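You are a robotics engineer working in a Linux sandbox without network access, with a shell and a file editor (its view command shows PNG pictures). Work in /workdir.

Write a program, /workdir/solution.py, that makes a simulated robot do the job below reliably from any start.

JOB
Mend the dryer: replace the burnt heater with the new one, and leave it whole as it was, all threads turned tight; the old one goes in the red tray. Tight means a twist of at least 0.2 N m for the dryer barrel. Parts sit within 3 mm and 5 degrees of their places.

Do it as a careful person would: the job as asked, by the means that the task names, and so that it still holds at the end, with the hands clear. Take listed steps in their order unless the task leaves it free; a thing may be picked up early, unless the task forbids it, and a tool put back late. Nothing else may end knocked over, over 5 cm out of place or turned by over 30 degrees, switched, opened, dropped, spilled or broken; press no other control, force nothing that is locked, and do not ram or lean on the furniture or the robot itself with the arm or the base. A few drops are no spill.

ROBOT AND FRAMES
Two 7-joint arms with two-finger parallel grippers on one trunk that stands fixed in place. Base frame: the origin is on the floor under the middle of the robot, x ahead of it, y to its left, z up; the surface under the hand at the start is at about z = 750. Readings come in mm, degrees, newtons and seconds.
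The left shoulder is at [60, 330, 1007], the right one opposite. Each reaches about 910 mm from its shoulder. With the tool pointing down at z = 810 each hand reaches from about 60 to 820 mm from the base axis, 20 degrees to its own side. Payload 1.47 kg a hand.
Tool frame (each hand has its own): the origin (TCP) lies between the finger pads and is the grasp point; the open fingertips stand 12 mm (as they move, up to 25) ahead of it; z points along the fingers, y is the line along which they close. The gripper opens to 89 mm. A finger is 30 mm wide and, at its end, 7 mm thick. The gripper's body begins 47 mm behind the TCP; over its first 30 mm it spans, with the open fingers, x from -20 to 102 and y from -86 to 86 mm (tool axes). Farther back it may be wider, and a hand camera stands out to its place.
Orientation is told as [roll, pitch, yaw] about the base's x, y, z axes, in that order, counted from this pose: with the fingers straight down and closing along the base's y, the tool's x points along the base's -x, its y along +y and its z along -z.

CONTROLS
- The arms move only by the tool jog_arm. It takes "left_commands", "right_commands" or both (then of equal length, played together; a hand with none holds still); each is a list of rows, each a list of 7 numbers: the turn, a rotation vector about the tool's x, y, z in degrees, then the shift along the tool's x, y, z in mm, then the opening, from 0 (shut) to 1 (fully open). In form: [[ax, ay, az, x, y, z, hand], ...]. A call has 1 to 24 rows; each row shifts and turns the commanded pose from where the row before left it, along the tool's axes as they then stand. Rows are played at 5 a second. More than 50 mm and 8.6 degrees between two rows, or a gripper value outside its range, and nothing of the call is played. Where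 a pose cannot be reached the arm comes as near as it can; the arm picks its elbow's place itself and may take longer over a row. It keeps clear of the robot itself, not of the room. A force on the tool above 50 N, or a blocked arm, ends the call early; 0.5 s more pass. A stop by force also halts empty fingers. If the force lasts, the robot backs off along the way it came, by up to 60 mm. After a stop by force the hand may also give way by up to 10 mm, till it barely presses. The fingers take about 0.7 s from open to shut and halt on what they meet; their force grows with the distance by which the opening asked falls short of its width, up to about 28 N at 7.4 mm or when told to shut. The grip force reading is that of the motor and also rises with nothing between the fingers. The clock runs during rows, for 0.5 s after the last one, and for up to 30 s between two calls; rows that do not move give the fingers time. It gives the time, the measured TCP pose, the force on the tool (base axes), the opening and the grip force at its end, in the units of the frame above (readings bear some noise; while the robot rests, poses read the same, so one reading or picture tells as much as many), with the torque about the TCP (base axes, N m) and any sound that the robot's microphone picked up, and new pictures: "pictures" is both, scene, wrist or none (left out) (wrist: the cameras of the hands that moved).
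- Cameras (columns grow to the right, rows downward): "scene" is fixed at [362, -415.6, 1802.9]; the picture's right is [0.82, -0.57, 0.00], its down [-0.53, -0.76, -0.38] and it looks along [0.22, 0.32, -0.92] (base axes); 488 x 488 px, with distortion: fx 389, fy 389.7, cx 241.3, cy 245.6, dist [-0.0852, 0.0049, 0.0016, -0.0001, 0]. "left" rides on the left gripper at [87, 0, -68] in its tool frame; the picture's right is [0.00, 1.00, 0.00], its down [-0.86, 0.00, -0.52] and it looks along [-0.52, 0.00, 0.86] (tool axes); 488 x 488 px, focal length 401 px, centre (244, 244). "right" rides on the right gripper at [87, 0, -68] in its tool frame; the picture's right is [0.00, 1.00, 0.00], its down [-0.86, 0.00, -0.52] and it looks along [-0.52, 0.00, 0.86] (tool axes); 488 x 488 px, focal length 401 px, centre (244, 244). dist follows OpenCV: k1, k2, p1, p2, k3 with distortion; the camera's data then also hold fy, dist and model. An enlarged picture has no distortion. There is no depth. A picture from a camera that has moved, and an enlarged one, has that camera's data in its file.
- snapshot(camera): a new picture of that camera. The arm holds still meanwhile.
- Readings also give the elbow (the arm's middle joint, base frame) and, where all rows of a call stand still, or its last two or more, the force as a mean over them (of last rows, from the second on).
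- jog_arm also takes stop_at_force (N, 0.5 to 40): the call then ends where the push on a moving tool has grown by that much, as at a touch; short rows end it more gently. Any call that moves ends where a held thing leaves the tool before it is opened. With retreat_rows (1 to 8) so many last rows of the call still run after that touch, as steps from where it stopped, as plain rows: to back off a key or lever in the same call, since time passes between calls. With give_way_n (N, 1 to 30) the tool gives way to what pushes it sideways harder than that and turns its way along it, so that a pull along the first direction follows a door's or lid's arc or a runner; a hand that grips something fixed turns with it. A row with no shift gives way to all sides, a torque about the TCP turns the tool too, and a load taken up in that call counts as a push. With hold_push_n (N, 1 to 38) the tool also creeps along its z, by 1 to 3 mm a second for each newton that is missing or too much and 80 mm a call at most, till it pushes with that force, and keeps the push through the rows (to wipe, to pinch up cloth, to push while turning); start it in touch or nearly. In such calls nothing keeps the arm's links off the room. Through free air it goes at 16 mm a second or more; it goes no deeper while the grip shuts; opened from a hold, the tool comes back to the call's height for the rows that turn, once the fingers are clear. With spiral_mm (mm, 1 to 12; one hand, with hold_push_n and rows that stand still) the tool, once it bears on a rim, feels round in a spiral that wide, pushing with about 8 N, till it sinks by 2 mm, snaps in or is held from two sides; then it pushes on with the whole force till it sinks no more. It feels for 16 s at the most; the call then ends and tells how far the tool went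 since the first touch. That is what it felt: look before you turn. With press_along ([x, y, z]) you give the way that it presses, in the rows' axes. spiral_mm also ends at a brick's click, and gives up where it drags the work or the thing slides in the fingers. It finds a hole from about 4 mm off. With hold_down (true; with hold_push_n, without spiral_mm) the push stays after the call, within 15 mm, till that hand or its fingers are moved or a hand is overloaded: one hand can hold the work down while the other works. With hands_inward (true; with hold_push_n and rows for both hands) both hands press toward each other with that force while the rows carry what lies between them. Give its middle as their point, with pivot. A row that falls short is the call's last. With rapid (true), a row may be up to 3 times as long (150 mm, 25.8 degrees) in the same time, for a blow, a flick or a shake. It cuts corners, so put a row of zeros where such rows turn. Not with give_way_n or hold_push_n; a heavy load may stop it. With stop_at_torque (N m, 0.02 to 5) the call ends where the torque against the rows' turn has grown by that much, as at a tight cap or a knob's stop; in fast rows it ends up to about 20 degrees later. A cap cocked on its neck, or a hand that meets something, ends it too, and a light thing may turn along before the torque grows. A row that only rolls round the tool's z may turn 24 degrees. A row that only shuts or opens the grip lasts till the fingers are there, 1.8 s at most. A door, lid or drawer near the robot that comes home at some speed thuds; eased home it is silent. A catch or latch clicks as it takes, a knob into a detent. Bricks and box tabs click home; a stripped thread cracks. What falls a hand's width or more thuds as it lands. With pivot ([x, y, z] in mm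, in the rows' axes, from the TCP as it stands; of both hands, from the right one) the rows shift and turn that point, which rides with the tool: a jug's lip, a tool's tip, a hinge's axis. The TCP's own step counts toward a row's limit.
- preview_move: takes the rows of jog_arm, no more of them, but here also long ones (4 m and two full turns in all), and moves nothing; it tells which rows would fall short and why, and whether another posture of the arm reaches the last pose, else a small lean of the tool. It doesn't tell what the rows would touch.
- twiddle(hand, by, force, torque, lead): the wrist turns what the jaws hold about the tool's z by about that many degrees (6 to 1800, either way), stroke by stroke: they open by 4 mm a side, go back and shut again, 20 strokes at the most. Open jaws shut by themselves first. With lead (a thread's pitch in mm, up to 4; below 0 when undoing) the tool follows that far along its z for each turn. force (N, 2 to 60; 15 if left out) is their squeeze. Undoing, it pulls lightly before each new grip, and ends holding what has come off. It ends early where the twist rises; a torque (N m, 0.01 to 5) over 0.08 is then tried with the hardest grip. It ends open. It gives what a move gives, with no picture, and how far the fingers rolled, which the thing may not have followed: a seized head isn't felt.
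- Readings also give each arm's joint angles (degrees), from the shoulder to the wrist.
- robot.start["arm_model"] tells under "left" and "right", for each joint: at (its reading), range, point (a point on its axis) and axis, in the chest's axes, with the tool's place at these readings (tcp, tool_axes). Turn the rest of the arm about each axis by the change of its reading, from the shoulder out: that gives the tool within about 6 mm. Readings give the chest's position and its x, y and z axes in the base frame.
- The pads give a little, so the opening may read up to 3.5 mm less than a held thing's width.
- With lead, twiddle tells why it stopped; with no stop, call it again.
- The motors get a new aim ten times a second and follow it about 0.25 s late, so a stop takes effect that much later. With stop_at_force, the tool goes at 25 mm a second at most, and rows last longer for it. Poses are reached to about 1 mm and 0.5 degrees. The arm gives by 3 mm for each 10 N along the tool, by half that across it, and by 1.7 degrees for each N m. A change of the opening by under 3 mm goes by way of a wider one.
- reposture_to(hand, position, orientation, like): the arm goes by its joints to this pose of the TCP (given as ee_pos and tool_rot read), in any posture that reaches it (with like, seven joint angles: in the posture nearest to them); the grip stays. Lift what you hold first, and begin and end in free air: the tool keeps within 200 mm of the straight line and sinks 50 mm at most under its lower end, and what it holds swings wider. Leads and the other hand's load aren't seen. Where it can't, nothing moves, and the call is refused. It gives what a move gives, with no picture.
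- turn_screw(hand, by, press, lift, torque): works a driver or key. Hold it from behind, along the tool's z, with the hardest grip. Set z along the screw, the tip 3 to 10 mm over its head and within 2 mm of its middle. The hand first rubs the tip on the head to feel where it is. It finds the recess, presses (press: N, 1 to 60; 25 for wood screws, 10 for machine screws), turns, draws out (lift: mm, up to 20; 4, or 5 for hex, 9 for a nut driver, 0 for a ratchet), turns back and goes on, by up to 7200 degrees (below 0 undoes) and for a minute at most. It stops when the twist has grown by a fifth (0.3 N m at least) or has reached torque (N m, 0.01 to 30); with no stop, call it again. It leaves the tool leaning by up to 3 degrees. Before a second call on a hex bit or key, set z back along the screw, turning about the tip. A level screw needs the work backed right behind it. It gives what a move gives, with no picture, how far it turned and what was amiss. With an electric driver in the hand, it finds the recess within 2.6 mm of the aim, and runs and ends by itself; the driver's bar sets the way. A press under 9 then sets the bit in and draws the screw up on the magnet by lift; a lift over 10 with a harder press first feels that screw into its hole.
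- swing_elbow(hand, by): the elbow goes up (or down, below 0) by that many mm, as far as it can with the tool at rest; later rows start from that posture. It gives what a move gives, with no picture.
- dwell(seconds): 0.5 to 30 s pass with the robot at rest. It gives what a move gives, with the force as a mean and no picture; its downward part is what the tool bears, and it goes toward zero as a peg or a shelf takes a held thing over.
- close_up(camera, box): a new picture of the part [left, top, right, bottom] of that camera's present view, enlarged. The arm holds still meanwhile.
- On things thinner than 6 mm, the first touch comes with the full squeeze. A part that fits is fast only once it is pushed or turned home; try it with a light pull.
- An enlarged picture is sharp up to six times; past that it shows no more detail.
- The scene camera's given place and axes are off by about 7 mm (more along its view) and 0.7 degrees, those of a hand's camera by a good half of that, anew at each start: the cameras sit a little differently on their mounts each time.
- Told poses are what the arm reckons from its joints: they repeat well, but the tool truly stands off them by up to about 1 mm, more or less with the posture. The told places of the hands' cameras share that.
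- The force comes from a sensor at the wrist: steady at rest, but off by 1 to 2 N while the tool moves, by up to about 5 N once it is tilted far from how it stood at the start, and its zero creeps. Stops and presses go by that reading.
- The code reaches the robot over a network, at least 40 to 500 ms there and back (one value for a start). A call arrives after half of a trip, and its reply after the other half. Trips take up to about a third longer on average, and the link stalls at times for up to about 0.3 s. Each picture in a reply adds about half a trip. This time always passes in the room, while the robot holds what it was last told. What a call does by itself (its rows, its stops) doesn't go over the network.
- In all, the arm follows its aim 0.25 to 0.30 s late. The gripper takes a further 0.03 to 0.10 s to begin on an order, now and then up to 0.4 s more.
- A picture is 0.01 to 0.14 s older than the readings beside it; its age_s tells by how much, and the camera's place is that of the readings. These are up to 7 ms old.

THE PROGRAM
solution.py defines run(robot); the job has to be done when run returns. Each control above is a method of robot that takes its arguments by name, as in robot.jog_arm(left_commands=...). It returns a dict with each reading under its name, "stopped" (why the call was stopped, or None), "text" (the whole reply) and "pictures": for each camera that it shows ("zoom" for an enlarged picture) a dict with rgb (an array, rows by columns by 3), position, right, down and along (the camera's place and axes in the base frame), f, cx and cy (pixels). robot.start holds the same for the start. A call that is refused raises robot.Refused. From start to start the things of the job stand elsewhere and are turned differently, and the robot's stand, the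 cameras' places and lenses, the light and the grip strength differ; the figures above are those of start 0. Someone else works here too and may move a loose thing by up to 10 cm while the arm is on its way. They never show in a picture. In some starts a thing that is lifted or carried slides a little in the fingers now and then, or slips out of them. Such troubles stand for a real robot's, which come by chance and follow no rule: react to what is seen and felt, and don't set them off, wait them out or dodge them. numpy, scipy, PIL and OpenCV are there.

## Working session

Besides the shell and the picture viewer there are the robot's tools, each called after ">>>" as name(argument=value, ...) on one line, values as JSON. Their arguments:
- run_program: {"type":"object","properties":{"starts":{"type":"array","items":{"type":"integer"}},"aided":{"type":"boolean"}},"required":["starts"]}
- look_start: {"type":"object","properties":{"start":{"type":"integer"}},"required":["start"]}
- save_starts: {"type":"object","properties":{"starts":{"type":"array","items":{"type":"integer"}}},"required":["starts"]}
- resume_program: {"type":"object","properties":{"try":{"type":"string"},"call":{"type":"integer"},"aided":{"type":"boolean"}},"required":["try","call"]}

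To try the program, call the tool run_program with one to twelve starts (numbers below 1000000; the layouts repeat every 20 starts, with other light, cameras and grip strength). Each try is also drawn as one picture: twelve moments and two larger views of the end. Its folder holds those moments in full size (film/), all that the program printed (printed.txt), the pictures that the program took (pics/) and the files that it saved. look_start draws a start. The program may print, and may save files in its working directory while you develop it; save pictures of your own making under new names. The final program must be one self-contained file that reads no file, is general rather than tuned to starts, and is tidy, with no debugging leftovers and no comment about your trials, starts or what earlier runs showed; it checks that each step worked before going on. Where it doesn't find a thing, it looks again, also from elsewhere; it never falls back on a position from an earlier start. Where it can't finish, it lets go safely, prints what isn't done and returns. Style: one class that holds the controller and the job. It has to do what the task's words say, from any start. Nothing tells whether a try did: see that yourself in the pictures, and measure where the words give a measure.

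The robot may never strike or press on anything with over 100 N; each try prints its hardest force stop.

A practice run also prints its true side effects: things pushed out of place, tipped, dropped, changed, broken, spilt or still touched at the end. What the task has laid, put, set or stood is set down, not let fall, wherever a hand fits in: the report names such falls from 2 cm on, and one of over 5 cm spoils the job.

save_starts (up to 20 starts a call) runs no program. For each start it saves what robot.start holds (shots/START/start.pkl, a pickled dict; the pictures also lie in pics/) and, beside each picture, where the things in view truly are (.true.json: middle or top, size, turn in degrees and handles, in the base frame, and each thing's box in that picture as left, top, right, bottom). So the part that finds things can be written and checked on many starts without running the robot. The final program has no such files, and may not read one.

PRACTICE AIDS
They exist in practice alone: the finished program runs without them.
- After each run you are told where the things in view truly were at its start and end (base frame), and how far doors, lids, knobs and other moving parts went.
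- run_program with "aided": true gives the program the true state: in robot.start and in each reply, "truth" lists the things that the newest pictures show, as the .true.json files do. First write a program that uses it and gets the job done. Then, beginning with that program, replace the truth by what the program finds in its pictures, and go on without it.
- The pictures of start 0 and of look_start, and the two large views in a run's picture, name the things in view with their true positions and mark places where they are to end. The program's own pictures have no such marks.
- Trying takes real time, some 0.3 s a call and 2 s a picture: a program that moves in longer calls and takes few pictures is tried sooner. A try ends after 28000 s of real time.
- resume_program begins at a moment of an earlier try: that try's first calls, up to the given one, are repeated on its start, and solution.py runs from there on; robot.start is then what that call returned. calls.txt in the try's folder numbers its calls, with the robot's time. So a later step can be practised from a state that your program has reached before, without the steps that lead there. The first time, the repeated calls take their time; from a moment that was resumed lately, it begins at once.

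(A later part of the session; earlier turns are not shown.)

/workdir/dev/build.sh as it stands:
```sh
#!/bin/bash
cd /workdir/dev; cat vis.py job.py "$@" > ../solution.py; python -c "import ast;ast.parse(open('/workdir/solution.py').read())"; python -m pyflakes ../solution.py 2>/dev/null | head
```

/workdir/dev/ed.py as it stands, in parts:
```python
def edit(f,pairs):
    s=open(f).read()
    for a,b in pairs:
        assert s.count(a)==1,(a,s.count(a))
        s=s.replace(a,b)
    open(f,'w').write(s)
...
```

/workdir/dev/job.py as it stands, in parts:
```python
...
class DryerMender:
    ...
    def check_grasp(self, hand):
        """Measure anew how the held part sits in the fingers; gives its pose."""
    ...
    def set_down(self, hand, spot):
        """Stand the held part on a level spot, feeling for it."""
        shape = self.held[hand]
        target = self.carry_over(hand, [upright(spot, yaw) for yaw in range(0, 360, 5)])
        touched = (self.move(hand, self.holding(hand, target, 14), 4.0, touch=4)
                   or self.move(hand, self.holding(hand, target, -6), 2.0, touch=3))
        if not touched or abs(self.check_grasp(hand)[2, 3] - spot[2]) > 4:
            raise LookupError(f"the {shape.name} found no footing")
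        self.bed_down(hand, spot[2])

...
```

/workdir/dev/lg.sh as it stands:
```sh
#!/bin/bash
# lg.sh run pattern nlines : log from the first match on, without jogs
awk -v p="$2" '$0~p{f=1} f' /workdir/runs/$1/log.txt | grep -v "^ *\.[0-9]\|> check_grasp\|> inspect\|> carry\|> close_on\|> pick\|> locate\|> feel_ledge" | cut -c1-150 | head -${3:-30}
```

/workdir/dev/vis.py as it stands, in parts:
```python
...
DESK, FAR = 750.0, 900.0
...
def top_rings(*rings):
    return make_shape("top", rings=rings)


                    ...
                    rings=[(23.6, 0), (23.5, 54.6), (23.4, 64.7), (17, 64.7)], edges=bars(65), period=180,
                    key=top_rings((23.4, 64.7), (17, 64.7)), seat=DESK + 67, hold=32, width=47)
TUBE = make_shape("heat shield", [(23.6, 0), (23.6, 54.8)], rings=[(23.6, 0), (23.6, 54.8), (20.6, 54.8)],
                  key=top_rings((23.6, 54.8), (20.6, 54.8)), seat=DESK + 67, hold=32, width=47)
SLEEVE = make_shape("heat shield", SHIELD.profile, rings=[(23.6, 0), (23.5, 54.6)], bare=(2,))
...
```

```bash
cd /workdir/dev; ./lg.sh 022_start905303 "FAULT at" 40; echo; ./lg.sh 022_start901805 "FAULT at" 30; echo;  ./lg.sh 022_start905708 "FAULT at" 30
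```

```text
   #### FAULT at row 6
   > note_fallen right call 191
  ! carry_over LookupError('the heat shield left the fingers')
 ! fit_on LookupError('the heat shield left the fingers')
! install LookupError('the heat shield left the fingers')
> install right heat shield call 194
  ~ find_near v52 heat shield <554.6 -20.7 820.3 0.0 0.0 0.6> sup 0.34  0.4s
  ~ find_near v52 heat shield <562.8 -28.5 819.8 0.0 0.0 -24.2> sup 0.30  0.4s
  ~ find_near v52 heat shield <556.5 -25.2 828.0 0.0 0.0 -16.2> sup 0.30  0.4s
  ~ find_near v52 heat shield <556.7 -25.5 835.4 0.0 0.0 -28.7> sup 0.29  0.4s
  ~ find_near v52 heat shield <576.0 -40.3 839.6 0.0 0.0 9.7> sup 0.16  0.4s
  ~ find_near v52 heat shield <572.6 -48.7 846.7 0.0 0.0 -18.0> sup 0.14  0.4s
  ~ find_near v52 heat shield <577.1 -17.6 852.7 0.0 0.0 -30.8> sup 0.14  0.4s
  ~ find_near v52 heat shield <564.9 -32.8 859.8 0.0 0.0 -22.2> sup 0.14  0.4s
  ~ find_near v52 heat shield <560.7 -31.8 866.8 0.0 0.0 5.3> sup 0.15  0.4s
  ~ find_near v52 tube <554.7 -20.5 817.9 0.0 0.0 0.0> sup 0.43  0.2s
  ~ find_near v52 tube <554.7 -30.4 824.7 0.0 0.0 0.0> sup 0.35  0.2s
  ~ find_near v52 tube <554.5 -20.2 831.1 0.0 0.0 0.0> sup 0.41  0.2s
  ~ find_near v52 tube <555.4 -20.5 836.2 0.0 0.0 0.0> sup 0.35  0.2s
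  ~ find_near v52 tube <555.1 -20.7 841.2 0.0 0.0 0.0> sup 0.32  0.2s
  ~ find_near v52 tube <556.7 -17.1 844.6 0.0 0.0 0.0> sup 0.33  0.2s
  ~ find_near v52 tube <556.9 -16.9 854.0 0.0 0.0 0.0> sup 0.29  0.2s
  ~ find_near v52 tube <555.9 -16.5 859.2 0.0 0.0 0.0> sup 0.25  0.2s
  ~ find_near v52 tube <565.1 -36.8 865.1 0.0 0.0 0.0> sup 0.23  0.2s
  ~ rough v51 heat shield standing [607. -39.] [647. -66.] [ 579. -319.] 0.0s
  ~ find_near v53 heat shield <581.5 -37.5 753.7 -0.2 0.2 -1.6> sup 0.41  2.0s
  ~ find_near v53 tube <606.1 -47.0 752.5 -1.1 -0.9 -0.0> sup 0.50  1.2s
  ~ find_near v54 heat shield <625.6 -56.3 743.0 0.8 1.7 -15.4> sup 0.35  2.0s
  ~ find_near v54 tube <636.1 -59.8 746.6 1.4 0.5 -0.0> sup 0.34  1.2s
  ~ find_near v55 heat shield <548.8 -290.1 753.9 -0.2 -0.1 12.5> sup 0.22  1.6s
  ~ find_near v55 tube <549.5 -292.2 752.1 0.0 0.0 0.0> sup 0.25  1.0s
  ~ rough v51 heat shield lying [598. -24.] [598. -21.] [635. -54.] [635. -58.] [ 561. -300.] [ 567. -320.] 4.3s
  ~ find_near v56 heat shield <601.1 -41.8 775.4 -92.4 1.3 59.1> sup 0.62  21.8s
  ~ find_near v56 tube <600.0 -31.6 777.2 -91.9 0.6 89.6> sup 0.73  1.4s
  ~ find_near v57 heat shield <599.9 -40.5 776.0 -90.3 1.2 1.0> sup 0.62  22.8s
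  ~ find_near v57 tube <598.6 -30.8 778.5 -89.9 0.5 89.6> sup 0.62  1.4s
  ~ find_near v58 heat shield <657.1 -41.6 774.3 8.7 -90.7 -172.1> sup 0.36  23.6s
  ~ find_near v58 tube <585.4 -39.3 771.9 20.4 89.1 -12.9> sup 0.36  1.4s
  ~ find_near v59 heat shield <652.7 -64.5 771.5 -26.5 -85.6 -166.7> sup 0.37  24.0s
  ~ find_near v59 tube <636.7 -60.8 771.0 -34.8 -82.5 154.6> sup 0.37  1.4s

   #### FAULT at row 12
   > note_fallen right call 59
  ! carry_over LookupError('the barrel left the fingers')
 ! set_down LookupError('the barrel left the fingers')
! take_off LookupError('the barrel left the fingers')
> take_off right barrel call 62
  ~ rough v12 barrel standing [ 808. -486.] [ 820. -477.] [ 812. -470.] [ 385. -402.] [ 383. -147.] 1.8s
  ~ find_near v13 barrel <812.1 -473.2 753.8 -1.1 0.7 -0.0> sup 0.29 err [ 275.7 -344.3   20.8] ttilt 90 tyaw 175.0 1.3s
  ~ find_near v14 barrel <813.1 -474.0 752.9 -1.1 0.8 0.0> sup 0.28 err [ 276.8 -345.1   19.9] ttilt 90 tyaw 175.0 1.3s
  ~ find_near v15 barrel <804.9 -485.5 756.7 -1.6 -1.8 -0.0> sup 0.26 err [ 266.6 -356.3   23.7] ttilt 90 tyaw 175.0 1.3s
  ~ find_near v16 barrel <439.4 -393.5 758.0 -8.5 -12.2 -0.1> sup 0.35 err [-107.1 -258.9   23.5] ttilt 90 tyaw 175.0 1.1s
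  ~ find_near v17 barrel <410.4 -195.5 762.1 -23.2 -2.4 0.2> sup 0.22 err [-128.4  -49.8   25.5] ttilt 90 tyaw 175.0 0.9s
  ~ rough v12 barrel lying [ 538. -117.] [ 538. -117.] [ 538. -117.] [ 536. -117.] [ 701. -229.] 60.5s
  ~ find_near v18 barrel <532.9 -173.7 778.0 -89.3 9.1 84.6> sup 0.90 err [ 0.5 -0.9  0.2] ttilt 90 tyaw 175.0 1.8s
  ~ find_near v19 barrel <532.9 -173.7 778.0 -89.3 9.1 85.0> sup 0.90 err [ 0.5 -0.9  0.2] ttilt 90 tyaw 175.0 1.7s
  ~ find_near v20 barrel <532.9 -173.7 777.9 -89.2 9.1 84.5> sup 0.90 err [ 0.5 -0.9  0.2] ttilt 90 tyaw 175.0 1.9s
  ~ find_near v21 barrel <532.8 -173.7 778.0 -89.3 9.2 85.1> sup 0.90 err [ 0.5 -0.9  0.2] ttilt 90 tyaw 175.0 1.7s
  ~ find_near v22 barrel <692.6 -287.3 779.4 -87.8 7.2 86.3> sup 0.45 err [ 159.3 -114.5    3. ] ttilt 90 tyaw 175.0 1.8s
   ~ find_near v23 barrel <531.7 -173.5 778.0 -89.4 9.1 85.9> sup 0.95 err [-0.7 -0.8  0.1] ttilt 90 tyaw 175.0 0.6s
 < locate barrel <531.7 -173.5 778.0 -89.4 9.1 85.9> sup 0.95
 > free_spot right barrel call 76
 < free_spot [ 545.1 -250.2  750. ]
  > stand_up right barrel <531.7 -173.5 778.0 -89.4 9.1 85.9> sup 0.95 call 78
   > free_spot right barrel call 78
   < free_spot [ 545.1 -250.2  750. ]
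   ! close_on RuntimeError('there is no room for the fingers round the barrel')
  ! stand_up RuntimeError('there is no room for the fingers round the barrel')
 ! pick RuntimeError('there is no room for the fingers round the barrel')
! take_off RuntimeError('there is no room for the fingers round the barrel')
> withdraw call 80

   #### FAULT at row 15
   > note_fallen right call 182
  ! carry_over LookupError('the heat shield left the fingers')
 ! fit_on LookupError('the heat shield left the fingers')
! install LookupError('the heat shield left the fingers')
> install right heat shield call 185
  ~ find_near v52 heat shield <455.5 -69.9 816.7 0.0 0.0 -16.5> sup 0.34  0.3s
  ~ find_near v52 heat shield <462.9 -77.2 821.1 0.0 0.0 -21.9> sup 0.29  0.3s
  ~ find_near v52 heat shield <456.6 -78.4 830.1 0.0 0.0 -27.1> sup 0.31  0.3s
  ~ find_near v52 heat shield <457.2 -71.3 833.6 0.0 0.0 -19.8> sup 0.28  0.3s
  ~ find_near v52 heat shield <475.7 -89.4 840.1 0.0 0.0 -10.0> sup 0.13  0.3s
  ~ find_near v52 heat shield <472.8 -86.5 846.5 0.0 0.0 -29.6> sup 0.11  0.3s
  ~ find_near v52 heat shield <468.6 -84.4 852.2 0.0 0.0 10.2> sup 0.10  0.3s
  ~ find_near v52 heat shield <465.1 -82.0 859.1 0.0 0.0 -9.9> sup 0.12  0.3s
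  ~ find_near v52 heat shield <462.5 -78.1 864.6 0.0 0.0 2.3> sup 0.12  0.3s
  ~ find_near v52 tube <453.8 -78.4 820.0 0.0 0.0 0.0> sup 0.35  0.1s
  ~ find_near v52 tube <457.1 -69.3 821.4 0.0 0.0 0.0> sup 0.35  0.1s
  ~ find_near v52 tube <455.1 -68.8 830.3 0.0 0.0 0.0> sup 0.35  0.1s
  ~ find_near v52 tube <456.7 -69.2 834.0 0.0 0.0 0.0> sup 0.33  0.1s
  ~ find_near v52 tube <456.5 -70.0 839.0 0.0 0.0 0.0> sup 0.32  0.1s
  ~ find_near v52 tube <456.1 -65.2 846.1 0.0 0.0 0.0> sup 0.29  0.1s
  ~ find_near v52 tube <455.5 -64.7 852.2 0.0 0.0 0.0> sup 0.28  0.1s
  ~ find_near v52 tube <470.3 -71.6 858.5 0.0 0.0 0.0> sup 0.22  0.1s
  ~ find_near v52 tube <465.2 -85.8 865.0 0.0 0.0 0.0> sup 0.21  0.1s
  ~ rough v51 heat shield standing [ 469. -253.] [ 465. -302.] [508. -90.] 0.0s
  ~ find_near v53 heat shield <476.9 -275.9 753.8 -8.9 -17.9 11.7> sup 0.19 err [-0.5  7.3  6.7] ttilt 90 tyaw 178.0 1.7s
  ~ find_near v53 tube <474.4 -269.0 762.1 2.6 -20.9 0.1> sup 0.42 err [-4.4  8.8 14.8] ttilt 90 tyaw 178.0 1.0s
  ~ find_near v54 heat shield <481.6 -277.1 751.5 0.1 -21.5 5.9> sup 0.27 err [2.6 1.9 4.1] ttilt 90 tyaw 178.0 1.7s
  ~ find_near v54 tube <475.4 -275.0 756.3 -0.2 -17.1 0.0> sup 0.31 err [-1.6  4.1  9.6] ttilt 90 tyaw 178.0 1.0s
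  ~ find_near v55 heat shield <501.4 -95.2 755.6 -8.8 -18.4 -15.7> sup 0.48  1.7s
```

```bash
cd /workdir/dev; cat ed.py; python - <<'E'
from ed import *
edit('vis.py',[("key=top_rings((23.4, 64.7), (17, 64.7)), seat=DESK + 67, hold=32, width=47)","key=top_rings((23.4, 64.7), (17, 64.7)), seat=DESK + 67, hold=32, width=48)"),
("key=top_rings((23.6, 54.8), (20.6, 54.8)), seat=DESK + 67, hold=32, width=47)","key=top_rings((23.6, 54.8), (20.6, 54.8)), seat=DESK + 67, hold=32, width=48)")])
edit('job.py',[("abs(self.check_grasp(hand)[2, 3] - spot[2]) > 4:","abs(self.check_grasp(hand)[2, 3] - spot[2]) > 7:")])
E
./build.sh hook.py
```

```text
def edit(f,pairs):
    s=open(f).read()
    for a,b in pairs:
        assert s.count(a)==1,(a,s.count(a))
        s=s.replace(a,b)
    open(f,'w').write(s)
def between(f,a,b):
    s=open(f).read(); i=s.index(a); return s[i:s.index(b,i)]
```

>>> run_program(starts=[81,82,83,84,85,86,87,88,89,90,91,92], aided=true)

```text
start 81: the program ran to its end; ended at 864 s after 436 calls; force stops 0; side effects: none; picture: runs/023_start81/film.png
truly, at the start (base frame, mm): new heater middle [571.0, 146.0, 782.0], turned 157.0 degrees; front grille middle [480.0, -85.0, 874.0], turned -90.0 degrees; dryer barrel middle [480.0, -85.0, 849.0], turned -90.0 degrees; dryer nozzle middle [480.0, -85.0, 903.0], turned -90.0 degrees; red tray top [548.0, -334.0, 754.0], turned -81.0 degrees; spare dryer body middle [480.0, -144.0, 793.0], turned -90.0 degrees; dryer jig middle [480.0, -130.0, 775.0], turned -90.0 degrees; red tray middle [548.0, -334.0, 765.0], turned -81.0 degrees; spray trigger middle [736.0, -130.0, 917.0], turned to -0.0 degrees (shut 0.0, open 20.0)
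truly, at the end (base frame, mm): new heater middle [482.0, -86.0, 838.0], turned -151.0 degrees; front grille middle [482.0, -86.0, 874.0], turned -91.0 degrees; dryer barrel middle [481.0, -86.0, 849.0], turned -90.0 degrees; dryer nozzle middle [481.0, -86.0, 903.0], turned -90.0 degrees; burnt heater middle [549.0, -333.0, 778.0], turned -105.0 degrees; red tray top [548.0, -334.0, 754.0], turned -81.0 degrees; red tray middle [548.0, -334.0, 765.0], turned -81.0 degrees; mug middle [660.0, -595.0, 792.0], turned -125.0 degrees; spare dryer body middle [480.0, -144.0, 793.0], turned -91.0 degrees; dryer jig middle [480.0, -130.0, 775.0], turned -90.0 degrees
truly, parts that move: spray trigger turns from 0 (shut) to 20 (open) degrees: -0 at the start, -0 to -0 on the way, -0 at the end; kettle switch turns from 0 (shut) to 14 (open) degrees: 0 at the start, 0 to 0 on the way, 0 at the end; middle desk drawer slides from 0 (shut) to 350 (open) mm: 0 at the start, 0 to 0 on the way, 0 at the end; top pedestal drawer slides from 0 (shut) to 350 (open) mm: 0 at the start, 0 to 0 on the way, 0 at the end; left desk drawer slides from 0 (shut) to 350 (open) mm: 0 at the start, 0 to 0 on the way, 0 at the end; kettle lid turns from 0 (shut) to 80 (open) degrees: -0 at the start, -0 to -0 on the way, -0 at the end

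start 82: the program ran to its end; ended at 500 s after 281 calls; force stops 0; side effects: none; picture: runs/023_start82/film.png
truly, at the start (base frame, mm): new heater middle [418.0, 86.0, 774.0], turned 86.0 degrees; front grille middle [480.0, -35.0, 874.0], turned -90.0 degrees; dryer barrel middle [480.0, -35.0, 849.0], turned -90.0 degrees; dryer nozzle middle [480.0, -35.0, 903.0], turned -90.0 degrees; red tray top [551.0, -298.0, 754.0], turned -86.0 degrees; red tray middle [551.0, -298.0, 765.0], turned -86.0 degrees; spare dryer body middle [480.0, -94.0, 793.0], turned -90.0 degrees; dryer jig middle [480.0, -80.0, 775.0], turned -90.0 degrees; spray trigger middle [736.0, -80.0, 917.0], turned to -0.0 degrees (shut 0.0, open 20.0); heater board middle [530.0, 191.0, 754.0], turned -74.0 degrees; spray bottle middle [715.0, -86.0, 853.0], turned -165.0 degrees
truly, at the end (base frame, mm): new heater middle [481.0, -35.0, 838.0], turned 149.0 degrees; front grille middle [481.0, -35.0, 874.0], turned -91.0 degrees; dryer barrel middle [481.0, -35.0, 849.0], turned -87.0 degrees; dryer nozzle middle [481.0, -35.0, 903.0], turned -87.0 degrees; burnt heater middle [541.0, -270.0, 778.0], turned -110.0 degrees; red tray top [551.0, -298.0, 754.0], turned -86.0 degrees; red tray middle [551.0, -298.0, 765.0], turned -86.0 degrees; mug middle [660.0, -545.0, 792.0], turned -125.0 degrees; heater board middle [530.0, 191.0, 754.0], turned -74.0 degrees; coaster middle [430.0, -720.0, 753.0], turned -78.0 degrees
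truly, parts that move: spray trigger turns from 0 (shut) to 20 (open) degrees: -0 at the start, -0 to -0 on the way, -0 at the end; kettle switch turns from 0 (shut) to 14 (open) degrees: 0 at the start, 0 to 0 on the way, 0 at the end; middle desk drawer slides from 0 (shut) to 350 (open) mm: 0 at the start, 0 to 0 on the way, 0 at the end; top pedestal drawer slides from 0 (shut) to 350 (open) mm: 0 at the start, 0 to 0 on the way, 0 at the end; left desk drawer slides from 0 (shut) to 350 (open) mm: 0 at the start, 0 to 0 on the way, 0 at the end

start 83: the program ran to its end; ended at 526 s after 288 calls; force stops 0; side effects: none; picture: runs/023_start83/film.png
truly, at the start (base frame, mm): new heater middle [686.0, 120.0, 774.0], turned 115.0 degrees; front grille middle [580.0, -35.0, 874.0], turned -90.0 degrees; dryer barrel middle [580.0, -35.0, 849.0], turned -90.0 degrees; dryer nozzle middle [580.0, -35.0, 903.0], turned -90.0 degrees; red tray top [652.0, -310.0, 754.0], turned -91.0 degrees; spare dryer body middle [580.0, -94.0, 793.0], turned -90.0 degrees; dryer jig middle [580.0, -80.0, 775.0], turned -90.0 degrees; heater board middle [590.0, 178.0, 754.0], turned -96.0 degrees
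truly, at the end (base frame, mm): new heater middle [581.0, -36.0, 838.0], turned 89.0 degrees; front grille middle [581.0, -36.0, 874.0], turned -91.0 degrees; dryer barrel middle [581.0, -35.0, 849.0], turned -92.0 degrees; dryer nozzle middle [581.0, -35.0, 903.0], turned -92.0 degrees; burnt heater middle [652.0, -311.0, 778.0], turned -114.0 degrees; red tray top [652.0, -310.0, 754.0], turned -91.0 degrees; red tray middle [652.0, -310.0, 765.0], turned -91.0 degrees
truly, parts that move: spray trigger turns from 0 (shut) to 20 (open) degrees: -0 at the start, -0 to -0 on the way, -0 at the end; kettle switch turns from 0 (shut) to 14 (open) degrees: 0 at the start, 0 to 0 on the way, 0 at the end; middle desk drawer slides from 0 (shut) to 350 (open) mm: 0 at the start, 0 to 0 on the way, 0 at the end; top pedestal drawer slides from 0 (shut) to 350 (open) mm: 0 at the start, 0 to 0 on the way, 0 at the end; kettle lid turns from 0 (shut) to 80 (open) degrees: -0 at the start, -0 to -0 on the way, -0 at the end; left desk drawer slides from 0 (shut) to 350 (open) mm: 0 at the start, 0 to 0 on the way, 0 at the end

start 84: the program ran to its end; ended at 530 s after 298 calls; force stops 0; side effects: none; picture: runs/023_start84/film.png
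truly, at the start (base frame, mm): new heater middle [479.0, 238.0, 782.0], turned 174.0 degrees; front grille middle [430.0, -35.0, 874.0], turned -90.0 degrees; dryer barrel middle [430.0, -35.0, 849.0], turned -90.0 degrees; dryer nozzle middle [430.0, -35.0, 903.0], turned -90.0 degrees; red tray top [501.0, -287.0, 754.0], turned -87.0 degrees; spare dryer body middle [430.0, -94.0, 793.0], turned -90.0 degrees; red tray middle [501.0, -287.0, 765.0], turned -87.0 degrees; dryer jig middle [430.0, -80.0, 775.0], turned -90.0 degrees; spray bottle middle [665.0, -86.0, 853.0], turned -165.0 degrees
truly, at the end (base frame, mm): new heater middle [431.0, -34.0, 838.0], turned 148.0 degrees; front grille middle [432.0, -34.0, 874.0], turned -91.0 degrees; dryer barrel middle [431.0, -34.0, 849.0], turned -103.0 degrees; dryer nozzle middle [431.0, -34.0, 903.0], turned -103.0 degrees; burnt heater middle [500.0, -286.0, 778.0], turned 114.0 degrees; red tray top [501.0, -287.0, 754.0], turned -87.0 degrees; red tray middle [501.0, -287.0, 765.0], turned -87.0 degrees; mug middle [610.0, -545.0, 792.0], turned -125.0 degrees; heater board middle [518.0, 241.0, 754.0], turned -84.0 degrees; coaster middle [380.0, -720.0, 753.0], turned -78.0 degrees
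truly, parts that move: kettle switch turns from 0 (shut) to 14 (open) degrees: 0 at the start, 0 to 0 on the way, 0 at the end; kettle lid turns from 0 (shut) to 80 (open) degrees: -0 at the start, -0 to -0 on the way, -0 at the end; spray trigger turns from 0 (shut) to 20 (open) degrees: -0 at the start, -0 to -0 on the way, -0 at the end; middle desk drawer slides from 0 (shut) to 350 (open) mm: 0 at the start, 0 to 0 on the way, 0 at the end; top pedestal drawer slides from 0 (shut) to 350 (open) mm: 0 at the start, 0 to 0 on the way, 0 at the end; left desk drawer slides from 0 (shut) to 350 (open) mm: 0 at the start, 0 to 0 on the way, 0 at the end

start 85: the program ran to its end; ended at 554 s after 296 calls; force stops 0; side effects: none; picture: runs/023_start85/film.png
truly, at the start (base frame, mm): new heater middle [573.0, 175.0, 774.0], turned 142.0 degrees; front grille middle [630.0, 15.0, 874.0], turned -90.0 degrees; dryer barrel middle [630.0, 15.0, 849.0], turned -90.0 degrees; dryer nozzle middle [630.0, 15.0, 903.0], turned -90.0 degrees; red tray top [716.0, -241.0, 754.0], turned -96.0 degrees; spare dryer body middle [630.0, -44.0, 793.0], turned -90.0 degrees
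truly, at the end (base frame, mm): new heater middle [631.0, 15.0, 838.0], turned 89.0 degrees; front grille middle [632.0, 15.0, 874.0], turned -92.0 degrees; dryer barrel middle [631.0, 15.0, 849.0], turned -92.0 degrees; dryer nozzle middle [631.0, 15.0, 903.0], turned -92.0 degrees; burnt heater middle [716.0, -242.0, 778.0], turned -119.0 degrees; red tray top [716.0, -241.0, 754.0], turned -96.0 degrees
truly, parts that move: kettle switch turns from 0 (shut) to 14 (open) degrees: 0 at the start, 0 to 0 on the way, 0 at the end; middle desk drawer slides from 0 (shut) to 350 (open) mm: 0 at the start, 0 to 0 on the way, 0 at the end; top pedestal drawer slides from 0 (shut) to 350 (open) mm: 0 at the start, 0 to 0 on the way, 0 at the end; left desk drawer slides from 0 (shut) to 350 (open) mm: 0 at the start, 0 to 0 on the way, 0 at the end

start 86: the program ran to its end; ended at 561 s after 308 calls; force stops 0; side effects: none; picture: runs/023_start86/film.png
truly, at the start (base frame, mm): new heater middle [587.0, 245.0, 782.0], turned -76.0 degrees; front grille middle [480.0, 65.0, 874.0], turned -90.0 degrees; dryer barrel middle [480.0, 65.0, 849.0], turned -90.0 degrees; dryer nozzle middle [480.0, 65.0, 903.0], turned -90.0 degrees; red tray top [549.0, -198.0, 754.0], turned -97.0 degrees; spare dryer body middle [480.0, 6.0, 793.0], turned -90.0 degrees; dryer jig middle [480.0, 20.0, 775.0], turned -90.0 degrees; red tray middle [549.0, -198.0, 765.0], turned -97.0 degrees; heater board middle [545.0, 262.0, 754.0], turned -85.0 degrees; spray trigger middle [736.0, 20.0, 917.0], turned to -0.0 degrees (shut 0.0, open 20.0)
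truly, at the end (base frame, mm): new heater middle [481.0, 64.0, 838.0], turned -91.0 degrees; front grille middle [481.0, 64.0, 874.0], turned -93.0 degrees; dryer barrel middle [481.0, 64.0, 849.0], turned -92.0 degrees; dryer nozzle middle [481.0, 64.0, 903.0], turned -91.0 degrees; burnt heater middle [550.0, -198.0, 778.0], turned 104.0 degrees; red tray top [549.0, -198.0, 754.0], turned -97.0 degrees; coaster middle [430.0, -620.0, 753.0], turned -78.0 degrees; heater board middle [545.0, 262.0, 754.0], turned -85.0 degrees; mug middle [660.0, -445.0, 792.0], turned -125.0 degrees; teaspoon middle [555.0, -650.0, 757.0], turned 98.0 degrees; red tray middle [549.0, -198.0, 765.0], turned -97.0 degrees; teaspoon middle [600.0, -645.0, 757.0], turned 94.0 degrees; remote power button middle [441.0, -733.0, 769.0], slid to -0.0 (shut 0.0, open 2.0)
truly, parts that move: spray trigger turns from 0 (shut) to 20 (open) degrees: -0 at the start, -0 to -0 on the way, -0 at the end; kettle switch turns from 0 (shut) to 14 (open) degrees: 0 at the start, 0 to 0 on the way, 0 at the end; middle desk drawer slides from 0 (shut) to 350 (open) mm: 0 at the start, 0 to 0 on the way, 0 at the end; kettle lid turns from 0 (shut) to 80 (open) degrees: -0 at the start, -0 to -0 on the way, -0 at the end; left desk drawer slides from 0 (shut) to 350 (open) mm: 0 at the start, 0 to 0 on the way, 0 at the end; remote power button slides from 0 (shut) to 2 (open) mm: -0 at the start, -0 to -0 on the way, -0 at the end

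start 87: the program ran to its end; ended at 559 s after 270 calls; force stops 0; side effects: none; picture: runs/023_start87/film.png
truly, at the start (base frame, mm): new heater middle [493.0, 106.0, 774.0], turned -173.0 degrees; front grille middle [530.0, -35.0, 874.0], turned -90.0 degrees; dryer barrel middle [530.0, -35.0, 849.0], turned -90.0 degrees; dryer nozzle middle [530.0, -35.0, 903.0], turned -90.0 degrees; red tray top [586.0, -286.0, 754.0], turned -88.0 degrees; spare dryer body middle [530.0, -94.0, 793.0], turned -90.0 degrees; dryer jig middle [530.0, -80.0, 775.0], turned -90.0 degrees
truly, at the end (base frame, mm): new heater middle [531.0, -34.0, 838.0], turned 148.0 degrees; front grille middle [531.0, -34.0, 874.0], turned -92.0 degrees; dryer barrel middle [531.0, -34.0, 849.0], turned -88.0 degrees; dryer nozzle middle [531.0, -34.0, 903.0], turned -88.0 degrees; burnt heater middle [582.0, -286.0, 778.0], turned 117.0 degrees; red tray top [586.0, -286.0, 754.0], turned -88.0 degrees; red tray middle [586.0, -286.0, 765.0], turned -88.0 degrees; heater board middle [603.0, 243.0, 754.0], turned -68.0 degrees; mug middle [710.0, -545.0, 792.0], turned -125.0 degrees
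truly, parts that move: spray trigger turns from 0 (shut) to 20 (open) degrees: -0 at the start, -0 to -0 on the way, -0 at the end; kettle switch turns from 0 (shut) to 14 (open) degrees: 0 at the start, 0 to 0 on the way, 0 at the end; middle desk drawer slides from 0 (shut) to 350 (open) mm: 0 at the start, 0 to 0 on the way, 0 at the end; top pedestal drawer slides from 0 (shut) to 350 (open) mm: 0 at the start, 0 to 0 on the way, 0 at the end; left desk drawer slides from 0 (shut) to 350 (open) mm: 0 at the start, 0 to 0 on the way, 0 at the end; kettle lid turns from 0 (shut) to 80 (open) degrees: -0 at the start, -0 to -0 on the way, -0 at the end

start 88: the program ran to its end; ended at 653 s after 302 calls; force stops 0; side effects: none; picture: runs/023_start88/film.png
truly, at the start (base frame, mm): new heater middle [479.0, 73.0, 778.0], turned 87.0 degrees; front grille middle [480.0, -85.0, 874.0], turned -90.0 degrees; dryer barrel middle [480.0, -85.0, 849.0], turned -90.0 degrees; dryer nozzle middle [480.0, -85.0, 903.0], turned -90.0 degrees; red tray top [545.0, -346.0, 754.0], turned -96.0 degrees; spare dryer body middle [480.0, -144.0, 793.0], turned -90.0 degrees; dryer jig middle [480.0, -130.0, 775.0], turned -90.0 degrees
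truly, at the end (base frame, mm): new heater middle [481.0, -85.0, 838.0], turned 89.0 degrees; front grille middle [481.0, -85.0, 874.0], turned -91.0 degrees; dryer barrel middle [481.0, -86.0, 849.0], turned -91.0 degrees; dryer nozzle middle [481.0, -86.0, 903.0], turned -91.0 degrees; burnt heater middle [545.0, -344.0, 778.0], turned 108.0 degrees; red tray top [545.0, -346.0, 754.0], turned -96.0 degrees; red tray middle [545.0, -346.0, 765.0], turned -96.0 degrees; mug middle [660.0, -595.0, 792.0], turned -125.0 degrees; spare dryer body middle [480.0, -144.0, 793.0], turned -91.0 degrees; dryer jig middle [480.0, -130.0, 775.0], turned -90.0 degrees
truly, parts that move: spray trigger turns from 0 (shut) to 20 (open) degrees: -0 at the start, -0 to -0 on the way, -0 at the end; kettle switch turns from 0 (shut) to 14 (open) degrees: 0 at the start, 0 to 0 on the way, 0 at the end; middle desk drawer slides from 0 (shut) to 350 (open) mm: 0 at the start, 0 to 0 on the way, 0 at the end; top pedestal drawer slides from 0 (shut) to 350 (open) mm: 0 at the start, 0 to 0 on the way, 0 at the end; left desk drawer slides from 0 (shut) to 350 (open) mm: 0 at the start, 0 to 0 on the way, 0 at the end; kettle lid turns from 0 (shut) to 80 (open) degrees: -0 at the start, -0 to -0 on the way, -0 at the end

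start 89: the program ran to its end; ended at 628 s after 292 calls; force stops 0; side effects: none; picture: runs/023_start89/film.png
truly, at the start (base frame, mm): new heater middle [522.0, 156.0, 774.0], turned 50.0 degrees; dryer barrel middle [580.0, 15.0, 849.0], turned -90.0 degrees; dryer nozzle middle [580.0, 15.0, 903.0], turned -90.0 degrees; red tray top [654.0, -242.0, 754.0], turned -75.0 degrees; spare dryer body middle [580.0, -44.0, 793.0], turned -90.0 degrees; heater board middle [566.0, 273.0, 754.0], turned -91.0 degrees
truly, at the end (base frame, mm): new heater middle [581.0, 14.0, 838.0], turned 29.0 degrees; front grille middle [581.0, 13.0, 874.0], turned -92.0 degrees; dryer barrel middle [581.0, 14.0, 849.0], turned -92.0 degrees; dryer nozzle middle [581.0, 14.0, 903.0], turned -92.0 degrees; burnt heater middle [653.0, -243.0, 778.0], turned 130.0 degrees; red tray top [654.0, -242.0, 754.0], turned -75.0 degrees; heater board middle [566.0, 273.0, 754.0], turned -91.0 degrees; coaster middle [530.0, -670.0, 753.0], turned -78.0 degrees
truly, parts that move: spray trigger turns from 0 (shut) to 20 (open) degrees: -0 at the start, -0 to -0 on the way, -0 at the end; kettle switch turns from 0 (shut) to 14 (open) degrees: 0 at the start, 0 to 0 on the way, 0 at the end; middle desk drawer slides from 0 (shut) to 350 (open) mm: 0 at the start, 0 to 0 on the way, 0 at the end; left desk drawer slides from 0 (shut) to 350 (open) mm: 0 at the start, 0 to 0 on the way, 0 at the end

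start 90: the program ran to its end; ended at 522 s after 285 calls; force stops 0; side effects: none; picture: runs/023_start90/film.png
truly, at the start (base frame, mm): new heater middle [498.0, 132.0, 780.0], turned 111.0 degrees; front grille middle [480.0, -35.0, 874.0], turned -90.0 degrees; dryer barrel middle [480.0, -35.0, 849.0], turned -90.0 degrees; dryer nozzle middle [480.0, -35.0, 903.0], turned -90.0 degrees; red tray top [557.0, -307.0, 754.0], turned -94.0 degrees; spare dryer body middle [480.0, -94.0, 793.0], turned -90.0 degrees; heater board middle [545.0, 190.0, 754.0], turned -101.0 degrees; dryer jig middle [480.0, -80.0, 775.0], turned -90.0 degrees; red tray middle [557.0, -307.0, 765.0], turned -94.0 degrees
truly, at the end (base frame, mm): new heater middle [481.0, -35.0, 838.0], turned 89.0 degrees; front grille middle [482.0, -35.0, 874.0], turned -91.0 degrees; dryer barrel middle [481.0, -35.0, 849.0], turned -90.0 degrees; dryer nozzle middle [481.0, -35.0, 903.0], turned -90.0 degrees; burnt heater middle [558.0, -308.0, 778.0], turned -115.0 degrees; red tray top [557.0, -307.0, 754.0], turned -94.0 degrees; red tray middle [557.0, -307.0, 765.0], turned -94.0 degrees; mug middle [660.0, -545.0, 792.0], turned -125.0 degrees; heater board middle [545.0, 190.0, 754.0], turned -101.0 degrees; coaster middle [430.0, -720.0, 753.0], turned -78.0 degrees
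truly, parts that move: spray trigger turns from 0 (shut) to 20 (open) degrees: -0 at the start, -0 to -0 on the way, -0 at the end; kettle switch turns from 0 (shut) to 14 (open) degrees: 0 at the start, 0 to 0 on the way, 0 at the end; middle desk drawer slides from 0 (shut) to 350 (open) mm: 0 at the start, 0 to 0 on the way, 0 at the end; top pedestal drawer slides from 0 (shut) to 350 (open) mm: 0 at the start, 0 to 0 on the way, 0 at the end; left desk drawer slides from 0 (shut) to 350 (open) mm: 0 at the start, 0 to 0 on the way, 0 at the end; kettle lid turns from 0 (shut) to 80 (open) degrees: -0 at the start, -0 to -0 on the way, -0 at the end

start 91: the program ran to its end; ended at 585 s after 350 calls; force stops 0; side effects: none; picture: runs/023_start91/film.png
truly, at the start (base frame, mm): new heater middle [478.0, 173.0, 774.0], turned 120.0 degrees; front grille middle [480.0, 15.0, 874.0], turned -90.0 degrees; dryer barrel middle [480.0, 15.0, 849.0], turned -90.0 degrees; dryer nozzle middle [480.0, 15.0, 903.0], turned -90.0 degrees; red tray top [533.0, -255.0, 754.0], turned -89.0 degrees; heater board middle [547.0, 243.0, 754.0], turned -108.0 degrees; spare dryer body middle [480.0, -44.0, 793.0], turned -90.0 degrees; dryer jig middle [480.0, -30.0, 775.0], turned -90.0 degrees; red tray middle [533.0, -255.0, 765.0], turned -89.0 degrees
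truly, at the end (base frame, mm): new heater middle [481.0, 16.0, 838.0], turned 148.0 degrees; front grille middle [482.0, 16.0, 874.0], turned -91.0 degrees; dryer barrel middle [481.0, 15.0, 849.0], turned -91.0 degrees; dryer nozzle middle [481.0, 15.0, 903.0], turned -91.0 degrees; burnt heater middle [533.0, -255.0, 778.0], turned 114.0 degrees; red tray top [533.0, -255.0, 754.0], turned -89.0 degrees; red tray middle [533.0, -255.0, 765.0], turned -89.0 degrees; heater board middle [547.0, 243.0, 754.0], turned -108.0 degrees; mug middle [660.0, -495.0, 792.0], turned -125.0 degrees; coaster middle [430.0, -670.0, 753.0], turned -78.0 degrees; teaspoon middle [555.0, -700.0, 757.0], turned 98.0 degrees
truly, parts that move: spray trigger turns from 0 (shut) to 20 (open) degrees: -0 at the start, -0 to -0 on the way, -0 at the end; kettle switch turns from 0 (shut) to 14 (open) degrees: 0 at the start, 0 to 0 on the way, 0 at the end; middle desk drawer slides from 0 (shut) to 350 (open) mm: 0 at the start, 0 to 0 on the way, 0 at the end; left desk drawer slides from 0 (shut) to 350 (open) mm: 0 at the start, 0 to 0 on the way, 0 at the end

start 92: the program ran to its end; ended at 959 s after 550 calls; force stops 0; side effects: none; picture: runs/023_start92/film.png
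truly, at the start (base frame, mm): new heater middle [535.0, 474.0, 774.0], turned -149.0 degrees; front grille middle [430.0, 115.0, 874.0], turned -90.0 degrees; dryer barrel middle [430.0, 115.0, 849.0], turned -90.0 degrees; dryer nozzle middle [430.0, 115.0, 903.0], turned -90.0 degrees; red tray top [503.0, -144.0, 754.0], turned -82.0 degrees; red tray middle [503.0, -144.0, 765.0], turned -82.0 degrees; spare dryer body middle [430.0, 56.0, 793.0], turned -90.0 degrees; dryer jig middle [430.0, 70.0, 775.0], turned -90.0 degrees; spray trigger middle [686.0, 70.0, 917.0], turned to -0.0 degrees (shut 0.0, open 20.0); spray bottle middle [665.0, 64.0, 853.0], turned -165.0 degrees; middle desk drawer middle [470.0, -102.0, 628.0], slid to 0.0 (shut 0.0, open 350.0)
truly, at the end (base frame, mm): new heater middle [432.0, 116.0, 838.0], turned -91.0 degrees; front grille middle [432.0, 116.0, 874.0], turned -91.0 degrees; dryer barrel middle [431.0, 116.0, 849.0], turned -87.0 degrees; dryer nozzle middle [431.0, 116.0, 903.0], turned -87.0 degrees; burnt heater middle [502.0, -144.0, 778.0], turned 123.0 degrees; red tray top [503.0, -144.0, 754.0], turned -82.0 degrees; heater board middle [476.0, 307.0, 754.0], turned -68.0 degrees; coaster middle [380.0, -570.0, 753.0], turned -78.0 degrees; mug middle [610.0, -395.0, 792.0], turned -125.0 degrees; teaspoon middle [505.0, -600.0, 757.0], turned 98.0 degrees; teaspoon middle [550.0, -595.0, 757.0], turned 94.0 degrees; mug middle [650.0, -535.0, 792.0], turned -140.0 degrees; remote power button middle [391.0, -683.0, 769.0], slid to -0.0 (shut 0.0, open 2.0); remote mute button middle [416.0, -688.0, 769.0], slid to -0.0 (shut 0.0, open 2.0); remote number one button middle [388.0, -699.0, 769.0], slid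 to -0.0 (shut 0.0, open 2.0); remote number two button middle [400.0, -702.0, 769.0], slid to -0.0 (shut 0.0, open 2.0)
truly, parts that move: spray trigger turns from 0 (shut) to 20 (open) degrees: -0 at the start, -0 to -0 on the way, -0 at the end; middle desk drawer slides from 0 (shut) to 350 (open) mm: 0 at the start, 0 to 0 on the way, 0 at the end; remote mute button slides from 0 (shut) to 2 (open) mm: -0 at the start, -0 to -0 on the way, -0 at the end; kettle switch turns from 0 (shut) to 14 (open) degrees: 0 at the start, 0 to 0 on the way, 0 at the end; left desk drawer slides from 0 (shut) to 350 (open) mm: 0 at the start, 0 to 0 on the way, 0 at the end; kettle lid turns from 0 (shut) to 80 (open) degrees: -0 at the start, -0 to -0 on the way, -0 at the end; remote power button slides from 0 (shut) to 2 (open) mm: -0 at the start, -0 to -0 on the way, -0 at the end; remote number one button slides from 0 (shut) to 2 (open) mm: -0 at the start, -0 to -0 on the way, -0 at the end
```

```bash
cd /workdir/dev; python sm.py 023
```

```text
023_start81 t864 barr0.75 slee0.77 burn0.85 new 0.65 | ledge; ledge; ledge; ledge; ledge; ledge; ledge; ledge; ledge; ledge; ledge; ledge; [install heat shield] 'the heat shield does not go onto its seat'); put_aside; ledge; ledge
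023_start82 t500 barr0.80 slee0.73 burn0.88 new 0.71 | 
023_start83 t526 barr0.78 slee0.82 burn0.78 new 0.77 | 
023_start84 t530 barr0.83 slee0.80 burn0.77 new 0.71 | slide 3 [take_off barrel]; ledge
023_start85 t554 barr0.79 slee0.80 burn0.88 new 0.80 | ledge; ledge
023_start86 t561 barr0.81 slee0.89 burn0.78 new 0.80 | ledge; ledge; ledge; ledge; ledge
023_start87 t559 barr0.80 slee0.81 burn0.85 new 0.80 | slide 3 [discard_burnt_heater]; slide 3 [install barrel]
023_start88 t652 barr0.86 slee0.84 burn0.82 new 0.74 | ledge; ledge
023_start89 t628 barr0.82 slee0.81 burn0.81 new 0.76 | 
023_start90 t522 barr0.73 slee0.83 burn0.88 new 0.73 | ledge
023_start91 t585 barr0.76 slee0.79 burn0.86 new 0.80 | ledge; ledge; ledge; ledge; ledge; ledge
023_start92 t959 barr0.79 slee0.73 burn0.74 new 0.69 | ledge; ledge; ledge; ledge; ledge; ledge; ledge; ledge; ledge; ledge; ledge; ledge; [fit_new_heater] 'the new heater does not go onto its seat'); put_aside; ledge; ledge; ledge; ledge; ledge; ledge; ledge; ledge; ledge; ledge; ledge; ledge; [fit_new_heater] 'the new heater does not go onto its seat'); put_aside; slide 4 [install barrel]
```

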